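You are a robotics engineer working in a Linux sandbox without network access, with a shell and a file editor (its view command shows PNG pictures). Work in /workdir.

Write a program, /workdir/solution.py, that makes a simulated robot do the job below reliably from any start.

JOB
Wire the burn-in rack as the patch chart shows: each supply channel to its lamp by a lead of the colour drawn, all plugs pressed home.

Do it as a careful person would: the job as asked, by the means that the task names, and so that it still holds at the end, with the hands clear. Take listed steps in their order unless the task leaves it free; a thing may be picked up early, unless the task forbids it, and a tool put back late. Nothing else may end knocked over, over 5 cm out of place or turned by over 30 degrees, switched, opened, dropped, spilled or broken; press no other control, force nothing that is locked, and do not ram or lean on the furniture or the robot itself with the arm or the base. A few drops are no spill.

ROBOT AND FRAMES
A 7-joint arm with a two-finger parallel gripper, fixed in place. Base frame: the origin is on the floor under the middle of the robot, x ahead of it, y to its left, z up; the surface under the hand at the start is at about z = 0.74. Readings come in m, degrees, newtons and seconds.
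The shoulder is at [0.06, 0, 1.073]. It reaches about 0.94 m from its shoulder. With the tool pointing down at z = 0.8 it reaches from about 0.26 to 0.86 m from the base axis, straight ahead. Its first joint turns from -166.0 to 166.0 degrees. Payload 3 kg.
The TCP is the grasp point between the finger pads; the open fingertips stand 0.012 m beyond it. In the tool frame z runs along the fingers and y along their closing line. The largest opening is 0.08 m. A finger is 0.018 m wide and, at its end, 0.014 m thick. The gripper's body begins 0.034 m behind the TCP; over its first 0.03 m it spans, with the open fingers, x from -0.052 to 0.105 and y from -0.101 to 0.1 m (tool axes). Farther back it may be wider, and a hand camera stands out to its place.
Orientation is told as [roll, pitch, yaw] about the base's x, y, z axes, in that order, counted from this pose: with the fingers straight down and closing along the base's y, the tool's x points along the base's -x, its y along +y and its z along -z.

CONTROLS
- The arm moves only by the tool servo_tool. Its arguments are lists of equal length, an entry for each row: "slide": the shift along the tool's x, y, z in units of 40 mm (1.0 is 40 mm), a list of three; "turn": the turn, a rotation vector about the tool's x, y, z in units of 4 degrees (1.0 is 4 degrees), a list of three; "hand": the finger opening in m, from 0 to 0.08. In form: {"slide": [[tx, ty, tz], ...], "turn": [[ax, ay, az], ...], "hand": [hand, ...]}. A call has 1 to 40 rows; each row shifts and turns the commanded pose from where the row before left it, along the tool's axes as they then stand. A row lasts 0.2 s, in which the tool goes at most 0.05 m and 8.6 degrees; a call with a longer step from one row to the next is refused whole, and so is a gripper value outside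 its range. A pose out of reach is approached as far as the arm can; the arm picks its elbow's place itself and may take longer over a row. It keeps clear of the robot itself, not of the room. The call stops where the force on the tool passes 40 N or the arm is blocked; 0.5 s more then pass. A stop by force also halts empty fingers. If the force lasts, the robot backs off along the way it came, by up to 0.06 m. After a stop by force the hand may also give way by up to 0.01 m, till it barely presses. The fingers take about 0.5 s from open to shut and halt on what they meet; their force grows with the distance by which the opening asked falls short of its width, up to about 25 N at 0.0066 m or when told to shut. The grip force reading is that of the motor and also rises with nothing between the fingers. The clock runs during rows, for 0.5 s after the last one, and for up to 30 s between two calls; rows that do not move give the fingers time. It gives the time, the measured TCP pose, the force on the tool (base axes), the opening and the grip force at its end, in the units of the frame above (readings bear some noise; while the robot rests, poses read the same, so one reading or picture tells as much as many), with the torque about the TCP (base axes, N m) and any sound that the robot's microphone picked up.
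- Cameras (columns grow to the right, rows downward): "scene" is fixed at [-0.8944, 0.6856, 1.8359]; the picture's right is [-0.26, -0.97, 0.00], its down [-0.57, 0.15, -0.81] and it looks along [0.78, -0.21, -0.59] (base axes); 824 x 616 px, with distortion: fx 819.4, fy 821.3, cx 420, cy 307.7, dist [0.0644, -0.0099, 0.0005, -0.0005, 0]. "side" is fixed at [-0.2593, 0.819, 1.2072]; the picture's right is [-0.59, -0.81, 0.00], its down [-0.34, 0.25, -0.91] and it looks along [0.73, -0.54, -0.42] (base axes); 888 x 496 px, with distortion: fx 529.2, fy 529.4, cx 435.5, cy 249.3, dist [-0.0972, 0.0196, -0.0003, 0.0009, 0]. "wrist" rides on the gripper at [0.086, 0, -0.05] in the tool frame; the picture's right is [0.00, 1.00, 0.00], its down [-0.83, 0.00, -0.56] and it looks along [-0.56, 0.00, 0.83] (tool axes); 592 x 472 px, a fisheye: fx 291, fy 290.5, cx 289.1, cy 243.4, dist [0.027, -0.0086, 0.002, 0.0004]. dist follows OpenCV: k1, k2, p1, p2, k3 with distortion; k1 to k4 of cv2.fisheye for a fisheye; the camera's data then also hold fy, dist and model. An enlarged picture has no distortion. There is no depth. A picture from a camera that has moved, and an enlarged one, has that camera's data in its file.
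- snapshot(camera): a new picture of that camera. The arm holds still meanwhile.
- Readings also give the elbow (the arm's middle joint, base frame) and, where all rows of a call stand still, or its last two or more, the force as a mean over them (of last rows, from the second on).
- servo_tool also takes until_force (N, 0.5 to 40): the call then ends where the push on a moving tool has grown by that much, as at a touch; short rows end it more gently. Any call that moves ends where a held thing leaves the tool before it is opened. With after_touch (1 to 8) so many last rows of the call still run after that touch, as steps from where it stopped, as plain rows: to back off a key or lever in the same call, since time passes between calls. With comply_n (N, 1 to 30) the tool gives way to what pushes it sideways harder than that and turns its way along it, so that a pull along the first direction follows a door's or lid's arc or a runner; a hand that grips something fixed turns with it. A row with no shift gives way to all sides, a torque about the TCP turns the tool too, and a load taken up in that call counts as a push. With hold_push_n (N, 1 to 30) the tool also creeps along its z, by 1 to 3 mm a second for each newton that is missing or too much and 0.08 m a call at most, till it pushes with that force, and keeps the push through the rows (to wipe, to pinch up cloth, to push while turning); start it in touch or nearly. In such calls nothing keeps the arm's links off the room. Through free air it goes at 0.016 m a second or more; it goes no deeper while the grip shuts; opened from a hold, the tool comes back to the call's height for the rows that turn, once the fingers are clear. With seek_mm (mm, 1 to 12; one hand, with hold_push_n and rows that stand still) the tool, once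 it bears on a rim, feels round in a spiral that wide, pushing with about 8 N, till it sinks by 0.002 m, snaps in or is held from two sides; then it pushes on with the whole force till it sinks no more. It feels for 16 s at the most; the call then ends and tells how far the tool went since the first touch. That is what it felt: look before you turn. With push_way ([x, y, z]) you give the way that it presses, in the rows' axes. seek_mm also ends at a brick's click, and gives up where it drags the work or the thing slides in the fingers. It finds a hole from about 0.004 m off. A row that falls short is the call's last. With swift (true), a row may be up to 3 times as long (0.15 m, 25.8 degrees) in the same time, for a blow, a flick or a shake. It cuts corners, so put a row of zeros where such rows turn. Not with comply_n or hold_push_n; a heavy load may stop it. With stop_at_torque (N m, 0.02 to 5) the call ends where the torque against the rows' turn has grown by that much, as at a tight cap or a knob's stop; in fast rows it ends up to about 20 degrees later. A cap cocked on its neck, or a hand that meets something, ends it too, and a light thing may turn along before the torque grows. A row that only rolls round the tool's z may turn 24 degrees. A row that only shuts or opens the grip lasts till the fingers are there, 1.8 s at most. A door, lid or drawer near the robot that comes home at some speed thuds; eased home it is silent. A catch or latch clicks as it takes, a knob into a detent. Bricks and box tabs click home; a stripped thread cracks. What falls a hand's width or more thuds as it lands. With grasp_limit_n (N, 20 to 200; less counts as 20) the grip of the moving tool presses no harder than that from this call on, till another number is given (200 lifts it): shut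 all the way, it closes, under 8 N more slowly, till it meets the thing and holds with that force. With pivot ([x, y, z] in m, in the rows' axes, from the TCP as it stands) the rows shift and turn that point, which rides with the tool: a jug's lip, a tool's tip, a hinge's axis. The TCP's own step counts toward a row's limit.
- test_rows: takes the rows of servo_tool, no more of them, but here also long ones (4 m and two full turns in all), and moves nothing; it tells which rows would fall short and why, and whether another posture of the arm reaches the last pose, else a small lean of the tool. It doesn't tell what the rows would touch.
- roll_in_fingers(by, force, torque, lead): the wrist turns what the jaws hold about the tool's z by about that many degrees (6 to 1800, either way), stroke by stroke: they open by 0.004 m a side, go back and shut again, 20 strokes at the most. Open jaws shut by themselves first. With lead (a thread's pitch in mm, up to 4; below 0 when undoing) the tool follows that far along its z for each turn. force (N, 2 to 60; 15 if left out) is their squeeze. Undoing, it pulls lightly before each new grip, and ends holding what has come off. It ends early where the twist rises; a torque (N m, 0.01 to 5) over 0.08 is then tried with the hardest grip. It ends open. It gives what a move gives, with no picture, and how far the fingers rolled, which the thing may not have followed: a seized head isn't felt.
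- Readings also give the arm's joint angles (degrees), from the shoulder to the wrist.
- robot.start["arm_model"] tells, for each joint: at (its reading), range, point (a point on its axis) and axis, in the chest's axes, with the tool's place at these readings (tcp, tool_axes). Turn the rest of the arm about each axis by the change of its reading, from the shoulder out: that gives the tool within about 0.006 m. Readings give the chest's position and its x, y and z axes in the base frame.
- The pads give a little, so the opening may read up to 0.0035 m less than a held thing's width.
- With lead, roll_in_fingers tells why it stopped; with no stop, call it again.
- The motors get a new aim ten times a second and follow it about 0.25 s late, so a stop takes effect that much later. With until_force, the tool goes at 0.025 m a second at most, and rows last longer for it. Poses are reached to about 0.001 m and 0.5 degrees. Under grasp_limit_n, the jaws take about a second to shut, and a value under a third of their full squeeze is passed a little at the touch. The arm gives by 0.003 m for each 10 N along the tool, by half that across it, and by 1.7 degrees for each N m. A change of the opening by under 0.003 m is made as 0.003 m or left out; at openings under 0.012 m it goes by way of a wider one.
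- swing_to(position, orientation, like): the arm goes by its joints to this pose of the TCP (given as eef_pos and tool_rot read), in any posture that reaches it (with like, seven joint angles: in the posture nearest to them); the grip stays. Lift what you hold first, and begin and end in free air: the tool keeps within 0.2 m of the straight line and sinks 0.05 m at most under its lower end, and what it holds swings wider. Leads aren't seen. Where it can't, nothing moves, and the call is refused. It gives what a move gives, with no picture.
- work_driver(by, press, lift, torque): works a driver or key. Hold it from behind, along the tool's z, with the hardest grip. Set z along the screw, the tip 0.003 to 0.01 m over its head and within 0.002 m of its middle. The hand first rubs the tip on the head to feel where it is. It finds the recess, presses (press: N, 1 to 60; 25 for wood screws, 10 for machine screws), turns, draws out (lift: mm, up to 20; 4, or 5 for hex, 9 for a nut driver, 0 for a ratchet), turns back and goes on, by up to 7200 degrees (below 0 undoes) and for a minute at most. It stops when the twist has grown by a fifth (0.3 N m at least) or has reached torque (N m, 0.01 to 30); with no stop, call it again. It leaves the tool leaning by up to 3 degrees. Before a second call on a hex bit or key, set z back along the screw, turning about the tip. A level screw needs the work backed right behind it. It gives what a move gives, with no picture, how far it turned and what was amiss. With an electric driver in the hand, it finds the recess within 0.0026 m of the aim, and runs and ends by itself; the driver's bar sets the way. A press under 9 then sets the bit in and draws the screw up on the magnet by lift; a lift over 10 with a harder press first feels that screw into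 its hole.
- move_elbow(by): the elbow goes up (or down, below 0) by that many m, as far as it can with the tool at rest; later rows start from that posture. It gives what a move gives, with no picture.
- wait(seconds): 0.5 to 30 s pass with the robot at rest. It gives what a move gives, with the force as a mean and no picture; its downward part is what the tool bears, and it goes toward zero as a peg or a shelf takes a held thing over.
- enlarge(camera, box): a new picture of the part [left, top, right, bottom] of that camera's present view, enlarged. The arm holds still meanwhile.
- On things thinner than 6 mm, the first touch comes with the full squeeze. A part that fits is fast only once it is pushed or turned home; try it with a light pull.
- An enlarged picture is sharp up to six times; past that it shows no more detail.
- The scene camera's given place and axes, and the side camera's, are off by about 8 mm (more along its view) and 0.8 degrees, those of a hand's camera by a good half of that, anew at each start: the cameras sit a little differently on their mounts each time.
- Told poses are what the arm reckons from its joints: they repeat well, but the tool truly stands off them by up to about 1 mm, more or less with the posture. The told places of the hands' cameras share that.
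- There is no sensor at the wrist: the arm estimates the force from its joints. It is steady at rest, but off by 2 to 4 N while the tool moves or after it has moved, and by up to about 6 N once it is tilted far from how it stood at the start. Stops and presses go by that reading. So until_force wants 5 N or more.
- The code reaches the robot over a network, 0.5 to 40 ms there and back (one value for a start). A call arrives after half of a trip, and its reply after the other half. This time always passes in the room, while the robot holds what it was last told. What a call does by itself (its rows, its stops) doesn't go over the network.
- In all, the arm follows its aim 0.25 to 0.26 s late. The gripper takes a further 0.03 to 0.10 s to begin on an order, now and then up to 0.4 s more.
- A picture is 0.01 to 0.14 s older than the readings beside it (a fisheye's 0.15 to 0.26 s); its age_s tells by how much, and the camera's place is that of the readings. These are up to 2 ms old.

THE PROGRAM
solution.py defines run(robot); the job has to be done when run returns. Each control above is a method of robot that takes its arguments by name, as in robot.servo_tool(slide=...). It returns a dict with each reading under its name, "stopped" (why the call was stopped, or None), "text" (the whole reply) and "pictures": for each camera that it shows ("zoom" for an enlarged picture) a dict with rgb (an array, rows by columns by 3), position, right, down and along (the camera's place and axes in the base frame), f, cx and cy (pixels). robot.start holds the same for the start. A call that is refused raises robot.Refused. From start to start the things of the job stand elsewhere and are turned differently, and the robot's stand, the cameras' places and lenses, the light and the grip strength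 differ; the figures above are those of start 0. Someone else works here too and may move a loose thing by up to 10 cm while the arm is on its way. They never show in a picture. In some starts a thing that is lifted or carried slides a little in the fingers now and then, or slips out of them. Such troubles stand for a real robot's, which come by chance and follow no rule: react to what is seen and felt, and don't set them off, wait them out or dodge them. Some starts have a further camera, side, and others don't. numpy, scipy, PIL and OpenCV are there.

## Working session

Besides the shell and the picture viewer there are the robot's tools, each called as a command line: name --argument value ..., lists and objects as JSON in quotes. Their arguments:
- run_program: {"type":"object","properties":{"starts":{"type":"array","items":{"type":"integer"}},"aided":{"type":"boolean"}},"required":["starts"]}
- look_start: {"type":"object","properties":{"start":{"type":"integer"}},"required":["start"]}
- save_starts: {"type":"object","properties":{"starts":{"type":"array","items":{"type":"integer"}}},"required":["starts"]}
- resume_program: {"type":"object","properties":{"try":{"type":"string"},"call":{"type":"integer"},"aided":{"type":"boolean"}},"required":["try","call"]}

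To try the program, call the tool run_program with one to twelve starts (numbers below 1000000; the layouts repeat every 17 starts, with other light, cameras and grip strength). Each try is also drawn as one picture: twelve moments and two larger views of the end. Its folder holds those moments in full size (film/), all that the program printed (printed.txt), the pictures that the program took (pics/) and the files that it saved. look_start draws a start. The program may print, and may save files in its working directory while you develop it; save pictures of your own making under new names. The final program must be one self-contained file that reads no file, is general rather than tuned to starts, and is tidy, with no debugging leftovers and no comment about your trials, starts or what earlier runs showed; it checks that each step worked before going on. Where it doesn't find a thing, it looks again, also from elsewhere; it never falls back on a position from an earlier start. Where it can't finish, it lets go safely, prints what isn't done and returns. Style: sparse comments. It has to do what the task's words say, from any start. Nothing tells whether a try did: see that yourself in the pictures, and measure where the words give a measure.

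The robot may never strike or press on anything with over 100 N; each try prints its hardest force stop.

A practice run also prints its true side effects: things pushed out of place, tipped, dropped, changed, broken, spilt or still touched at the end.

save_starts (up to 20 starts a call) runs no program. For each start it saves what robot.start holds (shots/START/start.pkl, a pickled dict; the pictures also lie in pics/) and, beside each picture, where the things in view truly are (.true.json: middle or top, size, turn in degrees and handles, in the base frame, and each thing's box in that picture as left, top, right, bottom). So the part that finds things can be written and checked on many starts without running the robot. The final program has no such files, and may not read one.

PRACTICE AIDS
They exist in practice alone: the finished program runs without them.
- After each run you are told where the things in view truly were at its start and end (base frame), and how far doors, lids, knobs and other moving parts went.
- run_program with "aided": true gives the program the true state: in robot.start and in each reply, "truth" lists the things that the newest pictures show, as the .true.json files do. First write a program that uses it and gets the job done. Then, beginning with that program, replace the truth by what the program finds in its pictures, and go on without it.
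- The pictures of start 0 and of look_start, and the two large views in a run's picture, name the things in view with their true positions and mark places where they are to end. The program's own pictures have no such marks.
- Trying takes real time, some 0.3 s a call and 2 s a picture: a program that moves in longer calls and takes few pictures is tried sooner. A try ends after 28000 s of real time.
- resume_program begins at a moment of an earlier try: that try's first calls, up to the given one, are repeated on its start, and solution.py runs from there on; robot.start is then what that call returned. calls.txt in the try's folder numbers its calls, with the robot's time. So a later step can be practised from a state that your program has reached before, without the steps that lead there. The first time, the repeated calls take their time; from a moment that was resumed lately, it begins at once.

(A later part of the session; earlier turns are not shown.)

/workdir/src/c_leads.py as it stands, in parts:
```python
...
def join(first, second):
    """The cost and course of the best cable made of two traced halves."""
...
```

View /tmp/ends_0.png

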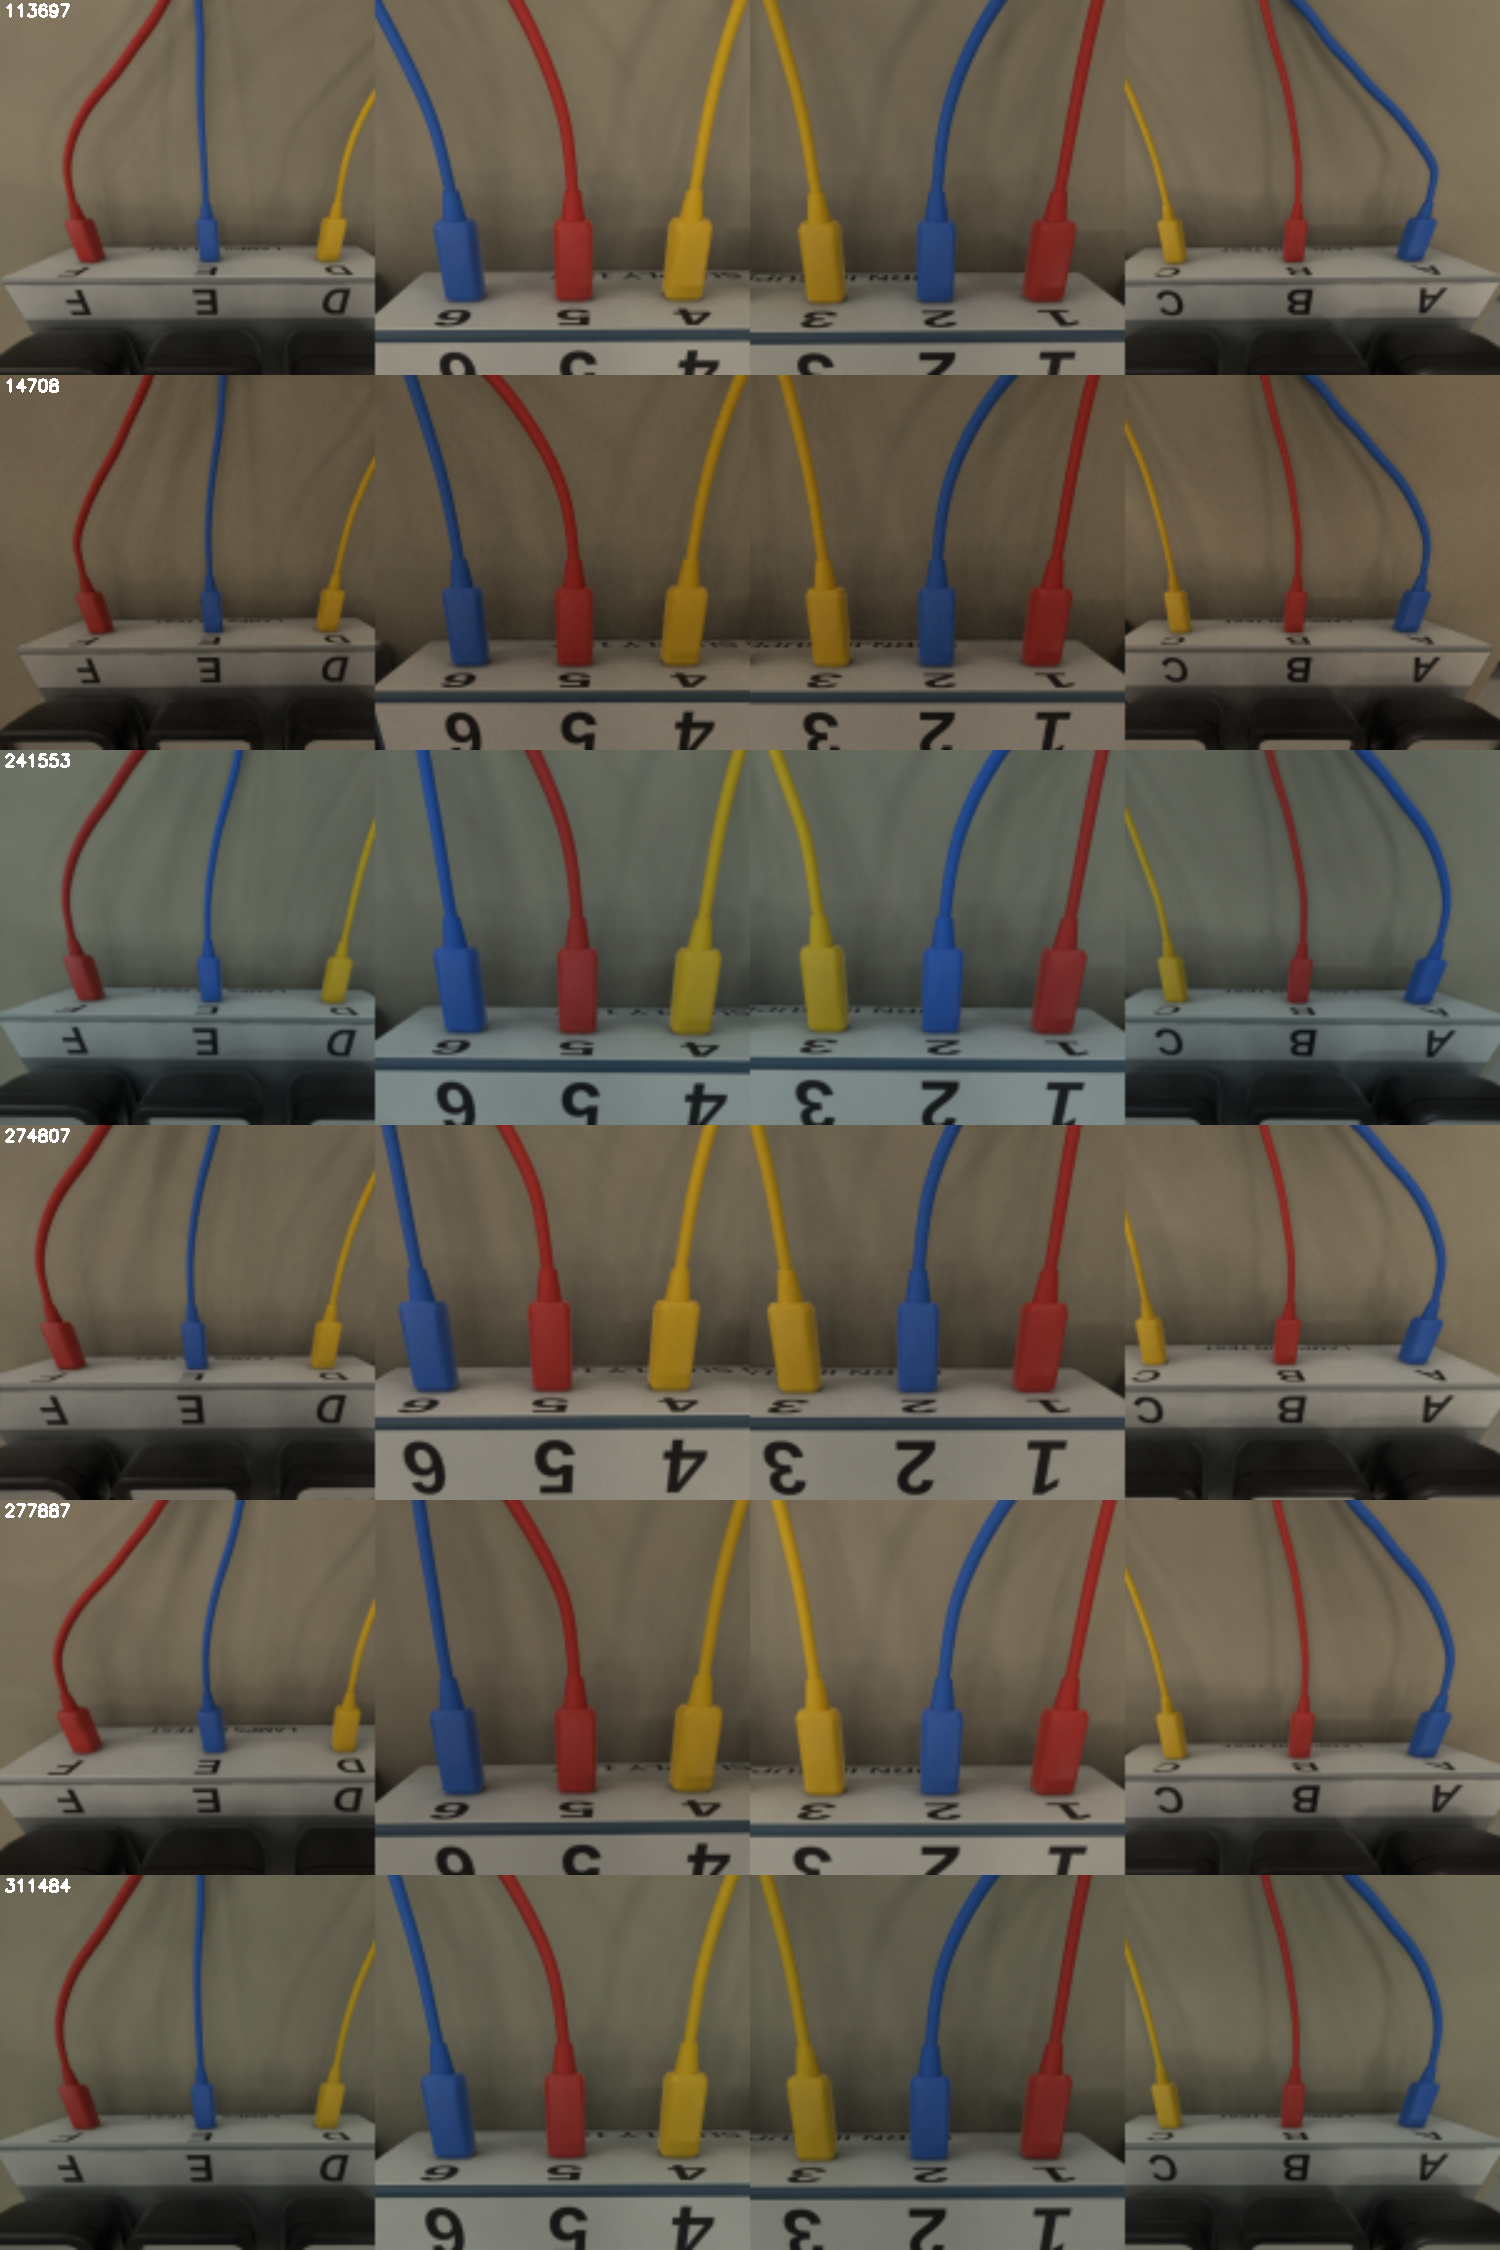

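View /tmp/ends_1.png

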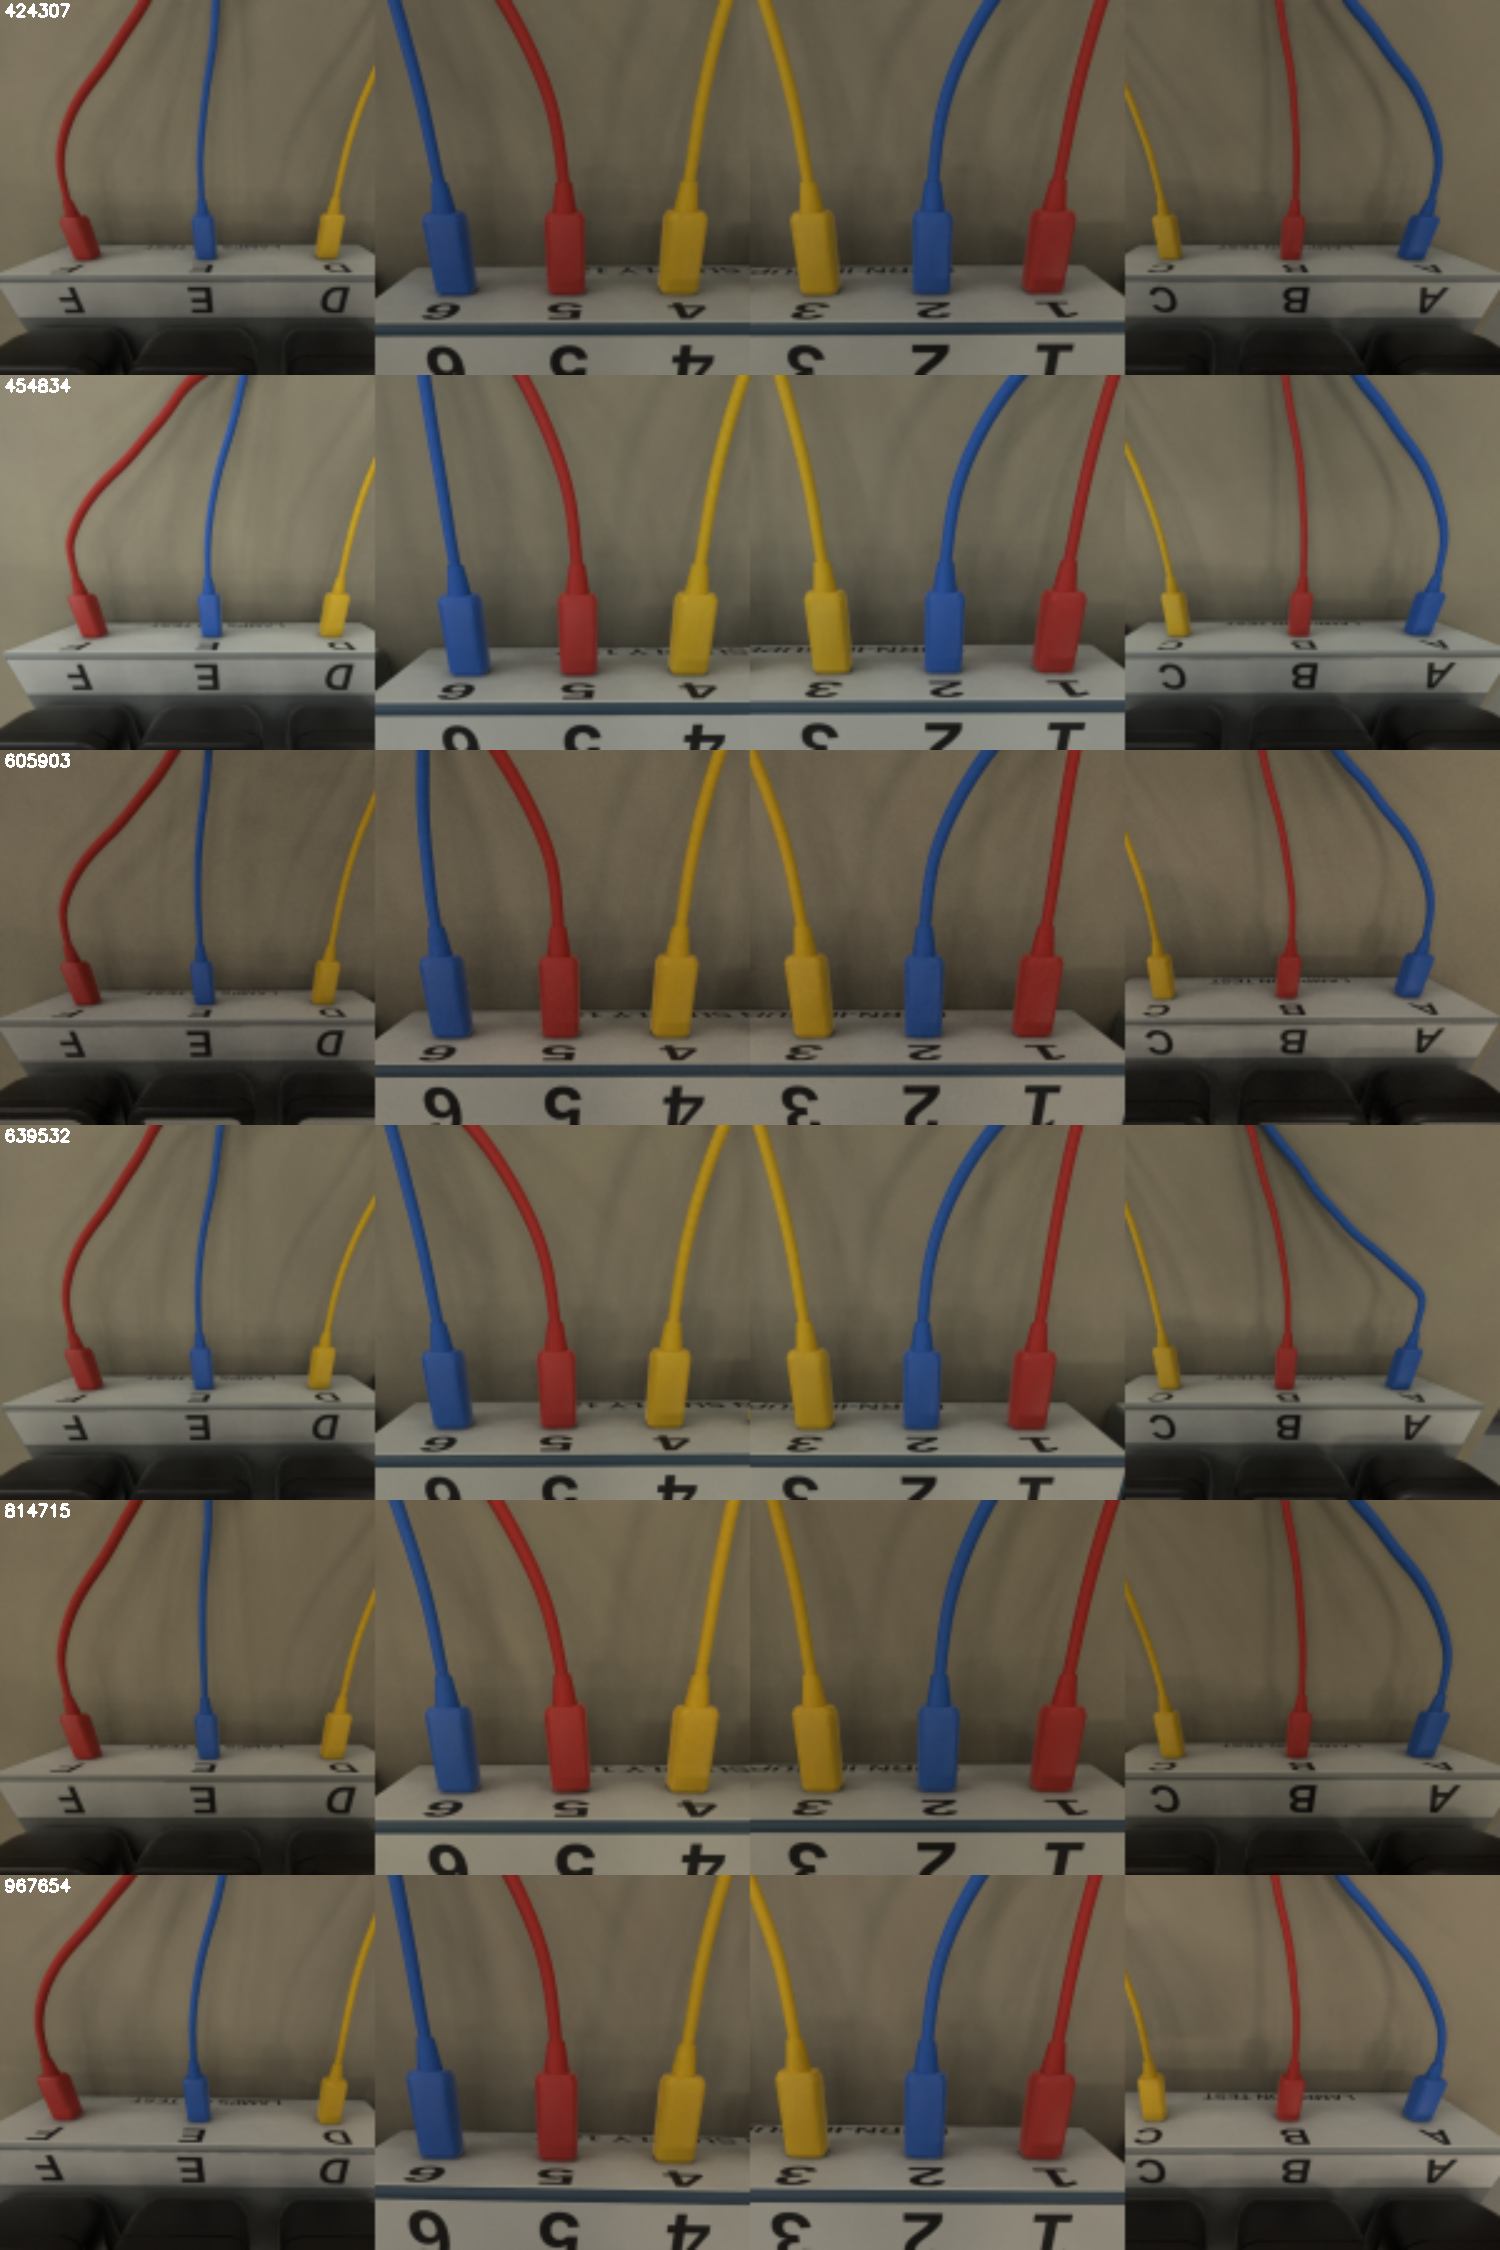

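```bash
cd /workdir; cat > dev/shape.py <<'EOF'
import sys,glob,re
for d in sorted(glob.glob('/workdir/runs/'+sys.argv[1]+'*')):
    L=[l.split() for l in open(d+'/calls.txt') if re.match(r'\d+ ',l)]
    s=''.join({'servo_tool':'m','snapshot':'S','enlarge':'Z','swing_to':'w'}.get(l[3],'?') for l in L)
    out=[]
    for m in re.finditer(r'(?:mS)+|(?:mZ){2,}|m+?(?=mS|mZmZ|Z|w|$)|Z|w',s):
        t=m.group()
        out.append('S%d'%t.count('S') if 'S' in t else 'Z%d'%t.count('Z') if len(t)>1 and 'Z' in t else t if t in 'Zw' else 'm%d'%len(t))
        if 'S' in t: out[-1]='| @%d '%(m.start()+1)+out[-1]
    print(d.split('start')[-1],' '.join(out)); print()
EOF
python dev/shape.py 018
```

```text
113697 | @1 S10 Z4 | @29 S3 w | @36 S4 m6 Z m7 | @58 S7 m6 Z m7 | @86 S7 m6 Z m7 | @114 S7 m6 Z m7 | @142 S7 m7 Z m7 | @171 S7 m6 Z m7 | @199 S7 m7 Z m7 | @228 S7 m6 Z m7 | @256 S7 m6 Z m7 | @284 S7 m6 Z m7 | @312 S7 m6 Z m7 | @340 S7 m8 Z m8 | @371 S3 Z4 m1

14708 | @1 S10 Z4 | @29 S3 w | @36 S4 m6 Z m7 | @58 S7 m6 Z m7 | @86 S7 m7 Z m7 | @115 S7 m6 Z m7 | @143 S7 m6 Z m7 | @171 S7 m6 Z m7 | @199 S7 m6 Z m7 | @227 S7 m6 Z m7 | @255 S7 m6 Z m7 | @283 S7 m6 Z m8 | @312 S7 m6 Z m7 | @340 S7 m6 Z m7 | @368 S3 Z4 m1

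241553 | @1 S10 Z4 | @29 S3 w | @36 S11 m6 Z m7 | @72 S7 m7 Z m8 | @102 S7 m6 Z m7 | @130 S7 m6 Z m7 | @158 S7 m6 Z m7 | @186 S7 m6 Z m7 | @214 S7 m6 Z m7 | @242 S7 m6 Z m8 | @271 S7 m6 Z m7 | @299 S7 m7 | @320 S7 m6 Z m7 | @348 S7 m6 Z m7 | @376 S7 m6 Z m7 | @404 S3 Z4 m1

274807 | @1 S10 Z4 | @29 S3 w | @36 S4 m6 Z m7 | @58 S7 m6 Z m7 | @86 S7 m6 Z m7 | @114 S7 m7 Z m7 | @143 S7 m6 Z m7 | @171 S7 m8 Z m7 | @201 S7 m6 Z m7 | @229 S7 m6 Z m7 | @257 S7 m6 Z m8 | @286 S7 m6 Z m7 | @314 S7 m6 Z m7 | @342 S7 m6 Z m7 | @370 S3 Z4 m1

277887 | @1 S10 Z4 | @29 S3 w | @36 S4 m7 Z m7 | @59 S7 m6 Z m7 | @87 S7 m6 Z m7 | @115 S7 m6 Z m7 | @143 S7 m6 Z m7 | @171 S7 m6 Z m7 | @199 S7 m6 Z m7 | @227 S7 m7 Z m7 | @256 S7 m6 Z m7 | @284 S7 m6 Z m8 | @313 S7 m8 Z m7 | @343 S7 m7 Z m8 | @373 S3 Z4 m1

311484 | @1 S10 Z4 | @29 S3 w | @36 S4 m6 Z m7 | @58 S7 m6 Z m7 | @86 S7 m6 Z m7 | @114 S7 m6 Z m7 | @142 S7 m6 Z m7 | @170 S7 m6 Z m8 | @199 S7 m6 Z m7 | @227 S7 m6 Z m7 | @255 S7 m7 Z m7 | @284 S7 m6 Z m7 | @312 S7 m6 Z m8 | @341 S7 m6 Z m7 | @369 S3 Z4 m1

424307 | @1 S10 Z4 | @29 S3 w | @36 S4 m6 Z m7 | @58 S7 m6 Z m7 | @86 S7 m8 Z m8 | @117 S7 m6 Z m7 | @145 S7 m6 Z m7 | @173 S7 m6 Z m7 | @201 S7 m6 Z m7 | @229 S7 m6 Z m7 | @257 S7 m6 Z m7 | @285 S7 m6 Z m7 | @313 S7 m6 Z m7 | @341 S7 m8 Z m7 | @371 S3 Z4 m11 | @396 S3 Z4 m1

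454834 | @1 S20 Z4 | @49 S3 w | @56 S4 m6 Z m7 | @78 S7 m6 Z m7 | @106 S7 m6 Z m7 | @134 S7 m6 Z m7 | @162 S7 m6 Z m7 | @190 S7 m6 Z m8 | @219 S7 m6 Z m7 | @247 S7 m6 Z m7 | @275 S7 m6 Z m7 | @303 S7 m6 Z m7 | @331 S7 m6 Z m7 | @359 S7 m7 | @380 S7 m8 | @402 S7 m7 Z m7 | @431 S3 Z4 m1

605903 | @1 S10 Z4 | @29 S3 w | @36 S4 m6 Z m7 | @58 S7 m6 Z m8 | @87 S7 m6 Z m7 | @115 S7 m6 Z m7 | @143 S7 m6 Z m8 | @172 S7 m8 Z m7 | @202 S7 m6 Z m8 | @231 S7 m6 Z m7 | @259 S7 m6 Z m8 | @288 S7 m6 Z m7 | @316 S7 m7 Z m7 | @345 S7 m7 | @366 S7 m7 Z m7 | @395 S3 Z4 m1

639532 | @1 S10 Z4 | @29 S3 w | @36 S4 m6 Z m7 | @58 S7 m6 Z m7 | @86 S7 m6 Z m7 | @114 S7 m6 Z m7 | @142 S7 m6 Z m7 | @170 S7 m6 Z m7 | @198 S7 m6 Z m7 | @226 S7 m6 Z m7 | @254 S7 m6 Z m7 | @282 S7 m6 Z m7 | @310 S7 m6 Z m3 Z m7 | @342 S7 m7 Z m7 | @371 S3 Z4 m1

814715 | @1 S10 Z4 | @29 S3 w | @36 S4 m6 Z m8 | @59 S7 m6 Z m3 Z m7 | @91 S7 m6 Z m7 | @119 S7 m7 Z m7 | @148 S7 m6 Z m7 | @176 S7 m6 Z m7 | @204 S7 m6 Z m7 | @232 S7 m6 Z m7 | @260 S7 m6 Z m7 | @288 S7 m6 Z m8 | @317 S7 m7 Z m8 | @347 S7 m7 Z m7 | @376 S3 Z4 m1

967654 | @1 S10 Z4 | @29 S3 w | @36 S4 m6 Z m7 | @58 S7 m6 Z m7 | @86 S7 m6 Z m8 | @115 S7 m6 Z m7 | @143 S7 m6 Z m7 | @171 S7 m6 Z m7 | @199 S7 m6 Z m7 | @227 S7 m6 Z m7 | @255 S7 m6 Z m7 | @283 S7 m6 Z m7 | @311 S7 m6 Z m7 | @339 S7 m6 Z m7 | @367 S3 Z4 m1
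```

run_program --starts '[202959,966550,853208,433987,177913,531205,770442,365871,920016,688330]' --aided false

```text
start 202959: the program ran to its end; ended at 709 s after 383 calls; force stops 0; side effects: none; picture: runs/019_start202959/film.png
truly, at the start (base frame, m): red patch lead middle [0.143, 0.634, 0.743]; red plug middle [0.252, 0.7, 0.747], turned -73.0 degrees; red plug middle [0.27, 0.64, 0.747], turned -73.0 degrees; blue patch lead middle [0.249, 0.495, 0.743]; blue plug middle [0.326, 0.597, 0.747], turned -51.0 degrees; blue plug middle [0.365, 0.548, 0.747], turned -51.0 degrees; yellow patch lead middle [0.391, 0.377, 0.744]; yellow plug middle [0.423, 0.522, 0.747], turned -17.0 degrees; yellow plug middle [0.464, 0.453, 0.747], turned -20.0 degrees; yellow patch lead middle [0.501, 0.37, 0.743]; yellow plug middle [0.563, 0.48, 0.747], turned -40.0 degrees; yellow plug middle [0.61, 0.439, 0.747], turned -44.0 degrees; red patch lead middle [0.54, 0.249, 0.744]; red plug middle [0.621, 0.365, 0.747], turned -50.0 degrees; red plug middle [0.638, 0.3, 0.747], turned -37.0 degrees; blue patch lead middle [0.624, 0.191, 0.744]
truly, at the end (base frame, m): red patch lead middle [0.33, 0.591, 0.759]; red plug middle [0.353, 0.734, 0.782], turned -45.0 degrees; red plug middle [0.476, 0.611, 0.782], turned -45.0 degrees; blue patch lead middle [0.33, 0.619, 0.763]; blue plug middle [0.293, 0.795, 0.782], turned -45.0 degrees; blue plug middle [0.506, 0.581, 0.782], turned -45.0 degrees; yellow patch lead middle [0.404, 0.525, 0.758]; yellow plug middle [0.413, 0.674, 0.782], turned -45.0 degrees; yellow plug middle [0.565, 0.522, 0.782], turned -46.0 degrees; yellow patch lead middle [0.53, 0.397, 0.759]; yellow plug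 middle [0.536, 0.551, 0.782], turned -45.0 degrees; yellow plug middle [0.689, 0.399, 0.782], turned -45.0 degrees; red patch lead middle [0.632, 0.316, 0.765]; red plug middle [0.595, 0.492, 0.782], turned -45.0 degrees; red plug middle [0.809, 0.278, 0.782], turned -45.0 degrees; blue patch lead middle [0.606, 0.315, 0.759]

start 966550: the program ran to its end; ended at 713 s after 384 calls; force stops 0; side effects: none; picture: runs/019_start966550/film.png
truly, at the start (base frame, m): red patch lead middle [0.293, 0.488, 0.743]; red plug middle [0.365, 0.593, 0.747], turned -49.0 degrees; red plug middle [0.406, 0.547, 0.747], turned -49.0 degrees; blue patch lead middle [0.39, 0.407, 0.743]; blue plug middle [0.446, 0.522, 0.747], turned -39.0 degrees; blue plug middle [0.492, 0.483, 0.747], turned -42.0 degrees; yellow patch lead middle [0.408, 0.293, 0.743]; yellow plug middle [0.516, 0.367, 0.747], turned -63.0 degrees; yellow plug middle [0.531, 0.309, 0.747], turned -77.0 degrees; yellow patch lead middle [0.558, 0.192, 0.743]; yellow plug middle [0.62, 0.304, 0.747], turned -43.0 degrees; yellow plug middle [0.665, 0.262, 0.747], turned -43.0 degrees; red patch lead middle [0.628, 0.103, 0.743]; red plug middle [0.702, 0.206, 0.747], turned -49.0 degrees; red plug middle [0.742, 0.161, 0.747], turned -55.0 degrees; blue patch lead middle [0.677, 0.074, 0.744]
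truly, at the end (base frame, m): red patch lead middle [0.401, 0.45, 0.759]; red plug middle [0.423, 0.593, 0.782], turned -45.0 degrees; red plug middle [0.547, 0.469, 0.782], turned -45.0 degrees; blue patch lead middle [0.4, 0.477, 0.764]; blue plug middle [0.363, 0.653, 0.782], turned -45.0 degrees; blue plug middle [0.577, 0.44, 0.782], turned -46.0 degrees; yellow patch lead middle [0.48, 0.375, 0.761]; yellow plug middle [0.483, 0.533, 0.782], turned -45.0 degrees; yellow plug middle [0.636, 0.38, 0.782], turned -45.0 degrees; yellow patch lead middle [0.6, 0.256, 0.76]; yellow plug middle [0.607, 0.41, 0.782], turned -45.0 degrees; yellow plug middle [0.759, 0.257, 0.782], turned -45.0 degrees; red patch lead middle [0.704, 0.175, 0.761]; red plug middle [0.666, 0.35, 0.782], turned -45.0 degrees; red plug middle [0.879, 0.137, 0.782], turned -46.0 degrees; blue patch lead middle [0.671, 0.178, 0.761]

start 853208: the program ran to its end; ended at 764 s after 410 calls; force stops 0; side effects: none; picture: runs/019_start853208/film.png
truly, at the start (base frame, m): red patch lead middle [0.167, 0.445, 0.743]; red plug middle [0.267, 0.524, 0.747], turned -66.0 degrees; red plug middle [0.292, 0.467, 0.747], turned -66.0 degrees; blue patch lead middle [0.301, 0.378, 0.743]; blue plug middle [0.385, 0.474, 0.747], turned -55.0 degrees; blue plug middle [0.421, 0.423, 0.747], turned -55.0 degrees; yellow patch lead middle [0.378, 0.255, 0.743]; yellow plug middle [0.47, 0.343, 0.747], turned -60.0 degrees; yellow plug middle [0.5, 0.29, 0.747], turned -60.0 degrees; yellow patch lead middle [0.543, 0.128, 0.743]; yellow plug middle [0.561, 0.254, 0.747], turned -22.0 degrees; yellow plug middle [0.619, 0.231, 0.747], turned -22.0 degrees; red patch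 lead middle [0.593, 0.026, 0.743]; red plug middle [0.624, 0.15, 0.747], turned -30.0 degrees; red plug middle [0.678, 0.12, 0.747], turned -32.0 degrees; blue patch lead middle [0.624, 0.011, 0.744]
truly, at the end (base frame, m): red patch lead middle [0.365, 0.414, 0.759]; red plug middle [0.388, 0.558, 0.782], turned -45.0 degrees; red plug middle [0.512, 0.434, 0.782], turned -45.0 degrees; blue patch lead middle [0.366, 0.442, 0.763]; blue plug middle [0.328, 0.618, 0.782], turned -45.0 degrees; blue plug middle [0.541, 0.404, 0.782], turned -45.0 degrees; yellow patch lead middle [0.445, 0.34, 0.761]; yellow plug middle [0.448, 0.498, 0.782], turned -45.0 degrees; yellow plug middle [0.601, 0.345, 0.782], turned -45.0 degrees; yellow patch lead middle [0.575, 0.212, 0.761]; yellow plug middle [0.571, 0.375, 0.782], turned -45.0 degrees; yellow plug middle [0.724, 0.222, 0.782], turned -45.0 degrees; red patch lead middle [0.672, 0.138, 0.761]; red plug middle [0.631, 0.315, 0.782], turned -45.0 degrees; red plug middle [0.844, 0.102, 0.782], turned -45.0 degrees; blue patch lead middle [0.636, 0.144, 0.759]

start 433987: the program ran to its end; ended at 714 s after 383 calls; force stops 0; side effects: none; picture: runs/019_start433987/film.png
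truly, at the start (base frame, m): red patch lead middle [0.125, 0.635, 0.743]; red plug middle [0.218, 0.722, 0.747], turned -61.0 degrees; red plug middle [0.248, 0.668, 0.747], turned -61.0 degrees; blue patch lead middle [0.225, 0.512, 0.743]; blue plug middle [0.311, 0.607, 0.747], turned -56.0 degrees; blue plug middle [0.345, 0.556, 0.747], turned -56.0 degrees; yellow patch lead middle [0.336, 0.379, 0.743]; yellow plug middle [0.375, 0.501, 0.747], turned -32.0 degrees; yellow plug middle [0.427, 0.468, 0.747], turned -32.0 degrees; yellow patch lead middle [0.47, 0.276, 0.743]; yellow plug middle [0.501, 0.4, 0.747], turned -28.0 degrees; yellow plug middle [0.556, 0.371, 0.747], turned -28.0 degrees; red patch lead middle [0.516, 0.188, 0.744]; red plug middle [0.576, 0.301, 0.747], turned -39.0 degrees; red plug middle [0.62, 0.26, 0.747], turned -46.0 degrees; blue patch lead middle [0.587, 0.157, 0.743]
truly, at the end (base frame, m): red patch lead middle [0.294, 0.556, 0.76]; red plug middle [0.317, 0.699, 0.782], turned -46.0 degrees; red plug middle [0.441, 0.575, 0.782], turned -45.0 degrees; blue patch lead middle [0.295, 0.582, 0.764]; blue plug middle [0.257, 0.759, 0.782], turned -45.0 degrees; blue plug middle [0.471, 0.546, 0.782], turned -45.0 degrees; yellow patch lead middle [0.376, 0.48, 0.758]; yellow plug middle [0.377, 0.639, 0.782], turned -45.0 degrees; yellow plug middle [0.53, 0.486, 0.782], turned -45.0 degrees; yellow patch lead middle [0.494, 0.362, 0.76]; yellow plug middle [0.5, 0.516, 0.782], turned -45.0 degrees; yellow plug middle [0.653, 0.363, 0.782], turned -45.0 degrees; red patch lead middle [0.596, 0.282, 0.764]; red plug middle [0.56, 0.457, 0.782], turned -45.0 degrees; red plug middle [0.773, 0.243, 0.782], turned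 -45.0 degrees; blue patch lead middle [0.569, 0.28, 0.76]

start 177913: the program ran to its end; ended at 719 s after 397 calls; force stops 0; side effects: none; picture: runs/019_start177913/film.png
truly, at the start (base frame, m): red patch lead middle [0.229, 0.576, 0.743]; red plug middle [0.281, 0.692, 0.747], turned -39.0 degrees; red plug middle [0.33, 0.654, 0.747], turned -39.0 degrees; blue patch lead middle [0.318, 0.46, 0.744]; blue plug middle [0.381, 0.587, 0.747], turned -31.0 degrees; blue plug middle [0.413, 0.522, 0.747], turned -41.0 degrees; yellow patch lead middle [0.394, 0.432, 0.743]; yellow plug middle [0.47, 0.535, 0.747], turned -49.0 degrees; yellow plug middle [0.51, 0.486, 0.747], turned -51.0 degrees; yellow patch lead middle [0.464, 0.34, 0.743]; yellow plug middle [0.529, 0.45, 0.747], turned -45.0 degrees; yellow plug middle [0.573, 0.407, 0.747], turned -45.0 degrees; red patch lead middle [0.579, 0.26, 0.743]; red plug middle [0.642, 0.371, 0.747], turned -44.0 degrees; red plug middle [0.687, 0.328, 0.747], turned -44.0 degrees; blue patch lead middle [0.666, 0.067, 0.743]
truly, at the end (base frame, m): red patch lead middle [0.365, 0.556, 0.759]; red plug middle [0.388, 0.699, 0.782], turned -45.0 degrees; red plug middle [0.512, 0.575, 0.782], turned -45.0 degrees; blue patch lead middle [0.365, 0.584, 0.762]; blue plug middle [0.328, 0.759, 0.782], turned -45.0 degrees; blue plug middle [0.541, 0.546, 0.782], turned -45.0 degrees; yellow patch lead middle [0.442, 0.484, 0.76]; yellow plug middle [0.448, 0.639, 0.781], turned -45.0 degrees; yellow plug middle [0.601, 0.486, 0.782], turned -45.0 degrees; yellow patch lead middle [0.566, 0.361, 0.76]; yellow plug middle [0.571, 0.516, 0.782], turned -45.0 degrees; yellow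 plug middle [0.724, 0.363, 0.782], turned -45.0 degrees; red patch lead middle [0.668, 0.281, 0.761]; red plug middle [0.631, 0.457, 0.782], turned -45.0 degrees; red plug middle [0.844, 0.243, 0.782], turned -45.0 degrees; blue patch lead middle [0.64, 0.281, 0.758]

start 531205: the program ran to its end; ended at 765 s after 409 calls; force stops 0; side effects: none; picture: runs/019_start531205/film.png
truly, at the start (base frame, m): red patch lead middle [0.089, 0.596, 0.744]; red plug middle [0.137, 0.714, 0.747], turned -34.0 degrees; red plug middle [0.187, 0.678, 0.747], turned -39.0 degrees; blue patch lead middle [0.181, 0.571, 0.743]; blue plug middle [0.299, 0.62, 0.747], turned -81.0 degrees; blue plug middle [0.309, 0.559, 0.747], turned -82.0 degrees; yellow patch lead middle [0.327, 0.416, 0.743]; yellow plug middle [0.366, 0.537, 0.747], turned -32.0 degrees; yellow plug middle [0.419, 0.504, 0.747], turned -32.0 degrees; yellow patch lead middle [0.43, 0.33, 0.744]; yellow plug middle [0.479, 0.449, 0.747], turned -34.0 degrees; yellow plug middle [0.527, 0.411, 0.747], turned -40.0 degrees; red patch lead middle [0.468, 0.242, 0.744]; red plug middle [0.54, 0.345, 0.747], turned -47.0 degrees; red plug middle [0.584, 0.299, 0.747], turned -47.0 degrees; blue patch lead middle [0.555, 0.149, 0.743]
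truly, at the end (base frame, m): red patch lead middle [0.263, 0.587, 0.759]; red plug middle [0.282, 0.734, 0.782], turned -45.0 degrees; red plug middle [0.406, 0.611, 0.782], turned -45.0 degrees; blue patch lead middle [0.261, 0.619, 0.76]; blue plug middle [0.222, 0.794, 0.781], turned -45.0 degrees; blue plug middle [0.435, 0.581, 0.782], turned -45.0 degrees; yellow patch lead middle [0.339, 0.517, 0.76]; yellow plug middle [0.342, 0.674, 0.782], turned -45.0 degrees; yellow plug middle [0.495, 0.522, 0.782], turned -45.0 degrees; yellow patch lead middle [0.465, 0.391, 0.761]; yellow plug middle [0.465, 0.551, 0.782], turned -45.0 degrees; yellow plug middle [0.618, 0.399, 0.782], turned -45.0 degrees; red patch lead middle [0.558, 0.322, 0.78]; red plug middle [0.524, 0.492, 0.782], turned 43.0 degrees; red plug middle [0.738, 0.278, 0.782], turned -45.0 degrees; blue patch lead middle [0.537, 0.326, 0.774]

start 770442: the program ran to its end; ended at 715 s after 385 calls; force stops 0; side effects: none; picture: runs/019_start770442/film.png
truly, at the start (base frame, m): red patch lead middle [0.043, 0.608, 0.743]; red plug middle [0.139, 0.693, 0.747], turned -63.0 degrees; red plug middle [0.167, 0.637, 0.747], turned -63.0 degrees; blue patch lead middle [0.205, 0.447, 0.744]; blue plug middle [0.304, 0.544, 0.747], turned -56.0 degrees; blue plug middle [0.317, 0.48, 0.747], turned -53.0 degrees; yellow patch lead middle [0.259, 0.494, 0.743]; yellow plug middle [0.344, 0.588, 0.747], turned -56.0 degrees; yellow plug middle [0.38, 0.537, 0.747], turned -56.0 degrees; yellow patch lead middle [0.393, 0.323, 0.743]; yellow plug middle [0.408, 0.45, 0.747], turned -21.0 degrees; yellow plug middle [0.466, 0.428, 0.747], turned -21.0 degrees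; red patch lead middle [0.49, 0.242, 0.744]; red plug middle [0.553, 0.362, 0.747], turned -40.0 degrees; red plug middle [0.588, 0.309, 0.747], turned -38.0 degrees; blue patch lead middle [0.56, 0.185, 0.744]
truly, at the end (base frame, m): red patch lead middle [0.264, 0.586, 0.76]; red plug middle [0.282, 0.734, 0.782], turned -45.0 degrees; red plug middle [0.406, 0.611, 0.782], turned -45.0 degrees; blue patch lead middle [0.26, 0.619, 0.76]; blue plug middle [0.222, 0.795, 0.782], turned -45.0 degrees; blue plug middle [0.435, 0.581, 0.782], turned -45.0 degrees; yellow patch lead middle [0.337, 0.519, 0.761]; yellow plug middle [0.342, 0.674, 0.782], turned -45.0 degrees; yellow plug middle [0.495, 0.522, 0.782], turned -45.0 degrees; yellow patch lead middle [0.459, 0.397, 0.759]; yellow plug middle [0.465, 0.551, 0.782], turned -45.0 degrees; yellow plug middle [0.618, 0.399, 0.782], turned -45.0 degrees; red patch lead middle [0.563, 0.316, 0.759]; red plug middle [0.525, 0.492, 0.782], turned -45.0 degrees; red plug middle [0.738, 0.278, 0.782], turned -45.0 degrees; blue patch lead middle [0.529, 0.32, 0.76]

start 365871: the program ran to its end; ended at 1094 s after 506 calls; force stops 0; side effects: none; picture: runs/019_start365871/film.png
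truly, at the start (base frame, m): red patch lead middle [0.171, 0.661, 0.743]; red plug middle [0.229, 0.775, 0.747], turned -41.0 degrees; red plug middle [0.275, 0.734, 0.747], turned -41.0 degrees; blue patch lead middle [0.23, 0.541, 0.743]; blue plug middle [0.319, 0.633, 0.747], turned -58.0 degrees; blue plug middle [0.352, 0.58, 0.747], turned -58.0 degrees; yellow patch lead middle [0.4, 0.388, 0.743]; yellow plug middle [0.401, 0.516, 0.747], turned -14.0 degrees; yellow plug middle [0.461, 0.501, 0.747], turned -14.0 degrees; yellow patch lead middle [0.477, 0.304, 0.743]; yellow plug middle [0.499, 0.43, 0.747], turned -24.0 degrees; yellow plug middle [0.555, 0.405, 0.747], turned -24.0 degrees; red patch lead middle [0.566, 0.21, 0.743]; red plug middle [0.581, 0.314, 0.747], turned -43.0 degrees; red plug middle [0.657, 0.323, 0.747], turned -26.0 degrees; blue patch lead middle [0.601, 0.178, 0.745]
truly, at the end (base frame, m): red patch lead middle [0.331, 0.589, 0.759]; red plug middle [0.353, 0.734, 0.782], turned -45.0 degrees; red plug middle [0.476, 0.611, 0.782], turned -45.0 degrees; blue patch lead middle [0.331, 0.619, 0.758]; blue plug middle [0.292, 0.794, 0.781], turned -45.0 degrees; blue plug middle [0.506, 0.581, 0.782], turned -45.0 degrees; yellow patch lead middle [0.41, 0.516, 0.76]; yellow plug middle [0.413, 0.674, 0.782], turned -45.0 degrees; yellow plug middle [0.565, 0.522, 0.782], turned -45.0 degrees; yellow patch lead middle [0.531, 0.395, 0.76]; yellow plug middle [0.536, 0.551, 0.782], turned -45.0 degrees; yellow plug middle [0.688, 0.399, 0.781], turned -45.0 degrees; red patch lead middle [0.626, 0.332, 0.761]; red plug middle [0.595, 0.492, 0.782], turned -45.0 degrees; red plug middle [0.808, 0.278, 0.781], turned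 -46.0 degrees; blue patch lead middle [0.603, 0.319, 0.757]

start 920016: the program ran to its end; ended at 696 s after 381 calls; force stops 0; side effects: none; picture: runs/019_start920016/film.png
truly, at the start (base frame, m): red patch lead middle [0.101, 0.584, 0.743]; red plug middle [0.216, 0.638, 0.747], turned -79.0 degrees; red plug middle [0.228, 0.577, 0.747], turned -79.0 degrees; blue patch lead middle [0.347, 0.446, 0.743]; blue plug middle [0.345, 0.574, 0.747], turned -13.0 degrees; blue plug middle [0.405, 0.56, 0.747], turned -13.0 degrees; yellow patch lead middle [0.394, 0.335, 0.745]; yellow plug middle [0.423, 0.454, 0.747], turned -28.0 degrees; yellow plug middle [0.48, 0.436, 0.747], turned -31.0 degrees; yellow patch lead middle [0.423, 0.304, 0.743]; yellow plug middle [0.524, 0.384, 0.747], turned -66.0 degrees; yellow plug middle [0.547, 0.326, 0.747], turned -64.0 degrees; red patch lead middle [0.551, 0.221, 0.743]; red plug middle [0.626, 0.324, 0.747], turned -50.0 degrees; red plug middle [0.666, 0.276, 0.747], turned -50.0 degrees; blue patch lead middle [0.631, 0.077, 0.743]
truly, at the end (base frame, m): red patch lead middle [0.335, 0.515, 0.76]; red plug middle [0.353, 0.664, 0.782], turned -45.0 degrees; red plug middle [0.476, 0.54, 0.782], turned -45.0 degrees; blue patch lead middle [0.33, 0.549, 0.76]; blue plug middle [0.293, 0.724, 0.782], turned -45.0 degrees; blue plug middle [0.506, 0.51, 0.782], turned -45.0 degrees; yellow patch lead middle [0.409, 0.447, 0.76]; yellow plug middle [0.413, 0.604, 0.782], turned -45.0 degrees; yellow plug middle [0.565, 0.451, 0.782], turned -45.0 degrees; yellow patch lead middle [0.531, 0.324, 0.761]; yellow plug middle [0.536, 0.481, 0.782], turned -45.0 degrees; yellow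 plug middle [0.689, 0.328, 0.782], turned -45.0 degrees; red patch lead middle [0.632, 0.245, 0.763]; red plug middle [0.595, 0.421, 0.782], turned -45.0 degrees; red plug middle [0.809, 0.208, 0.782], turned -45.0 degrees; blue patch lead middle [0.612, 0.241, 0.757]

start 688330: the program ran to its end; ended at 809 s after 417 calls; force stops 0; side effects: none; picture: runs/019_start688330/film.png
truly, at the start (base frame, m): red patch lead middle [0.155, 0.42, 0.745]; red plug middle [0.148, 0.552, 0.747], turned -9.0 degrees; red plug middle [0.205, 0.532, 0.747], turned -9.0 degrees; blue patch lead middle [0.214, 0.389, 0.743]; blue plug middle [0.282, 0.497, 0.747], turned -44.0 degrees; blue plug middle [0.325, 0.453, 0.747], turned -46.0 degrees; yellow patch lead middle [0.349, 0.291, 0.744]; yellow plug middle [0.386, 0.415, 0.747], turned -31.0 degrees; yellow plug middle [0.438, 0.381, 0.747], turned -30.0 degrees; yellow patch lead middle [0.412, 0.244, 0.744]; yellow plug middle [0.491, 0.344, 0.747], turned -50.0 degrees; yellow plug middle [0.528, 0.295, 0.747], turned -54.0 degrees; red patch lead middle [0.5, 0.126, 0.744]; red plug middle [0.567, 0.238, 0.747], turned -44.0 degrees; red plug middle [0.603, 0.193, 0.747], turned -46.0 degrees; blue patch lead middle [0.598, 0.093, 0.744]
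truly, at the end (base frame, m): red patch lead middle [0.301, 0.479, 0.76]; red plug middle [0.317, 0.628, 0.782], turned -45.0 degrees; red plug middle [0.441, 0.505, 0.782], turned -45.0 degrees; blue patch lead middle [0.295, 0.513, 0.759]; blue plug middle [0.257, 0.688, 0.782], turned -45.0 degrees; blue plug middle [0.471, 0.475, 0.782], turned -45.0 degrees; yellow patch lead middle [0.373, 0.412, 0.759]; yellow plug middle [0.377, 0.568, 0.782], turned -45.0 degrees; yellow plug middle [0.53, 0.416, 0.782], turned -45.0 degrees; yellow patch lead middle [0.499, 0.287, 0.76]; yellow plug middle [0.5, 0.445, 0.782], turned -45.0 degrees; yellow plug middle [0.653, 0.292, 0.782], turned -46.0 degrees; red patch lead middle [0.596, 0.21, 0.765]; red plug middle [0.56, 0.386, 0.782], turned -45.0 degrees; red plug middle [0.773, 0.172, 0.782], turned -45.0 degrees; blue patch lead middle [0.566, 0.214, 0.759]
```

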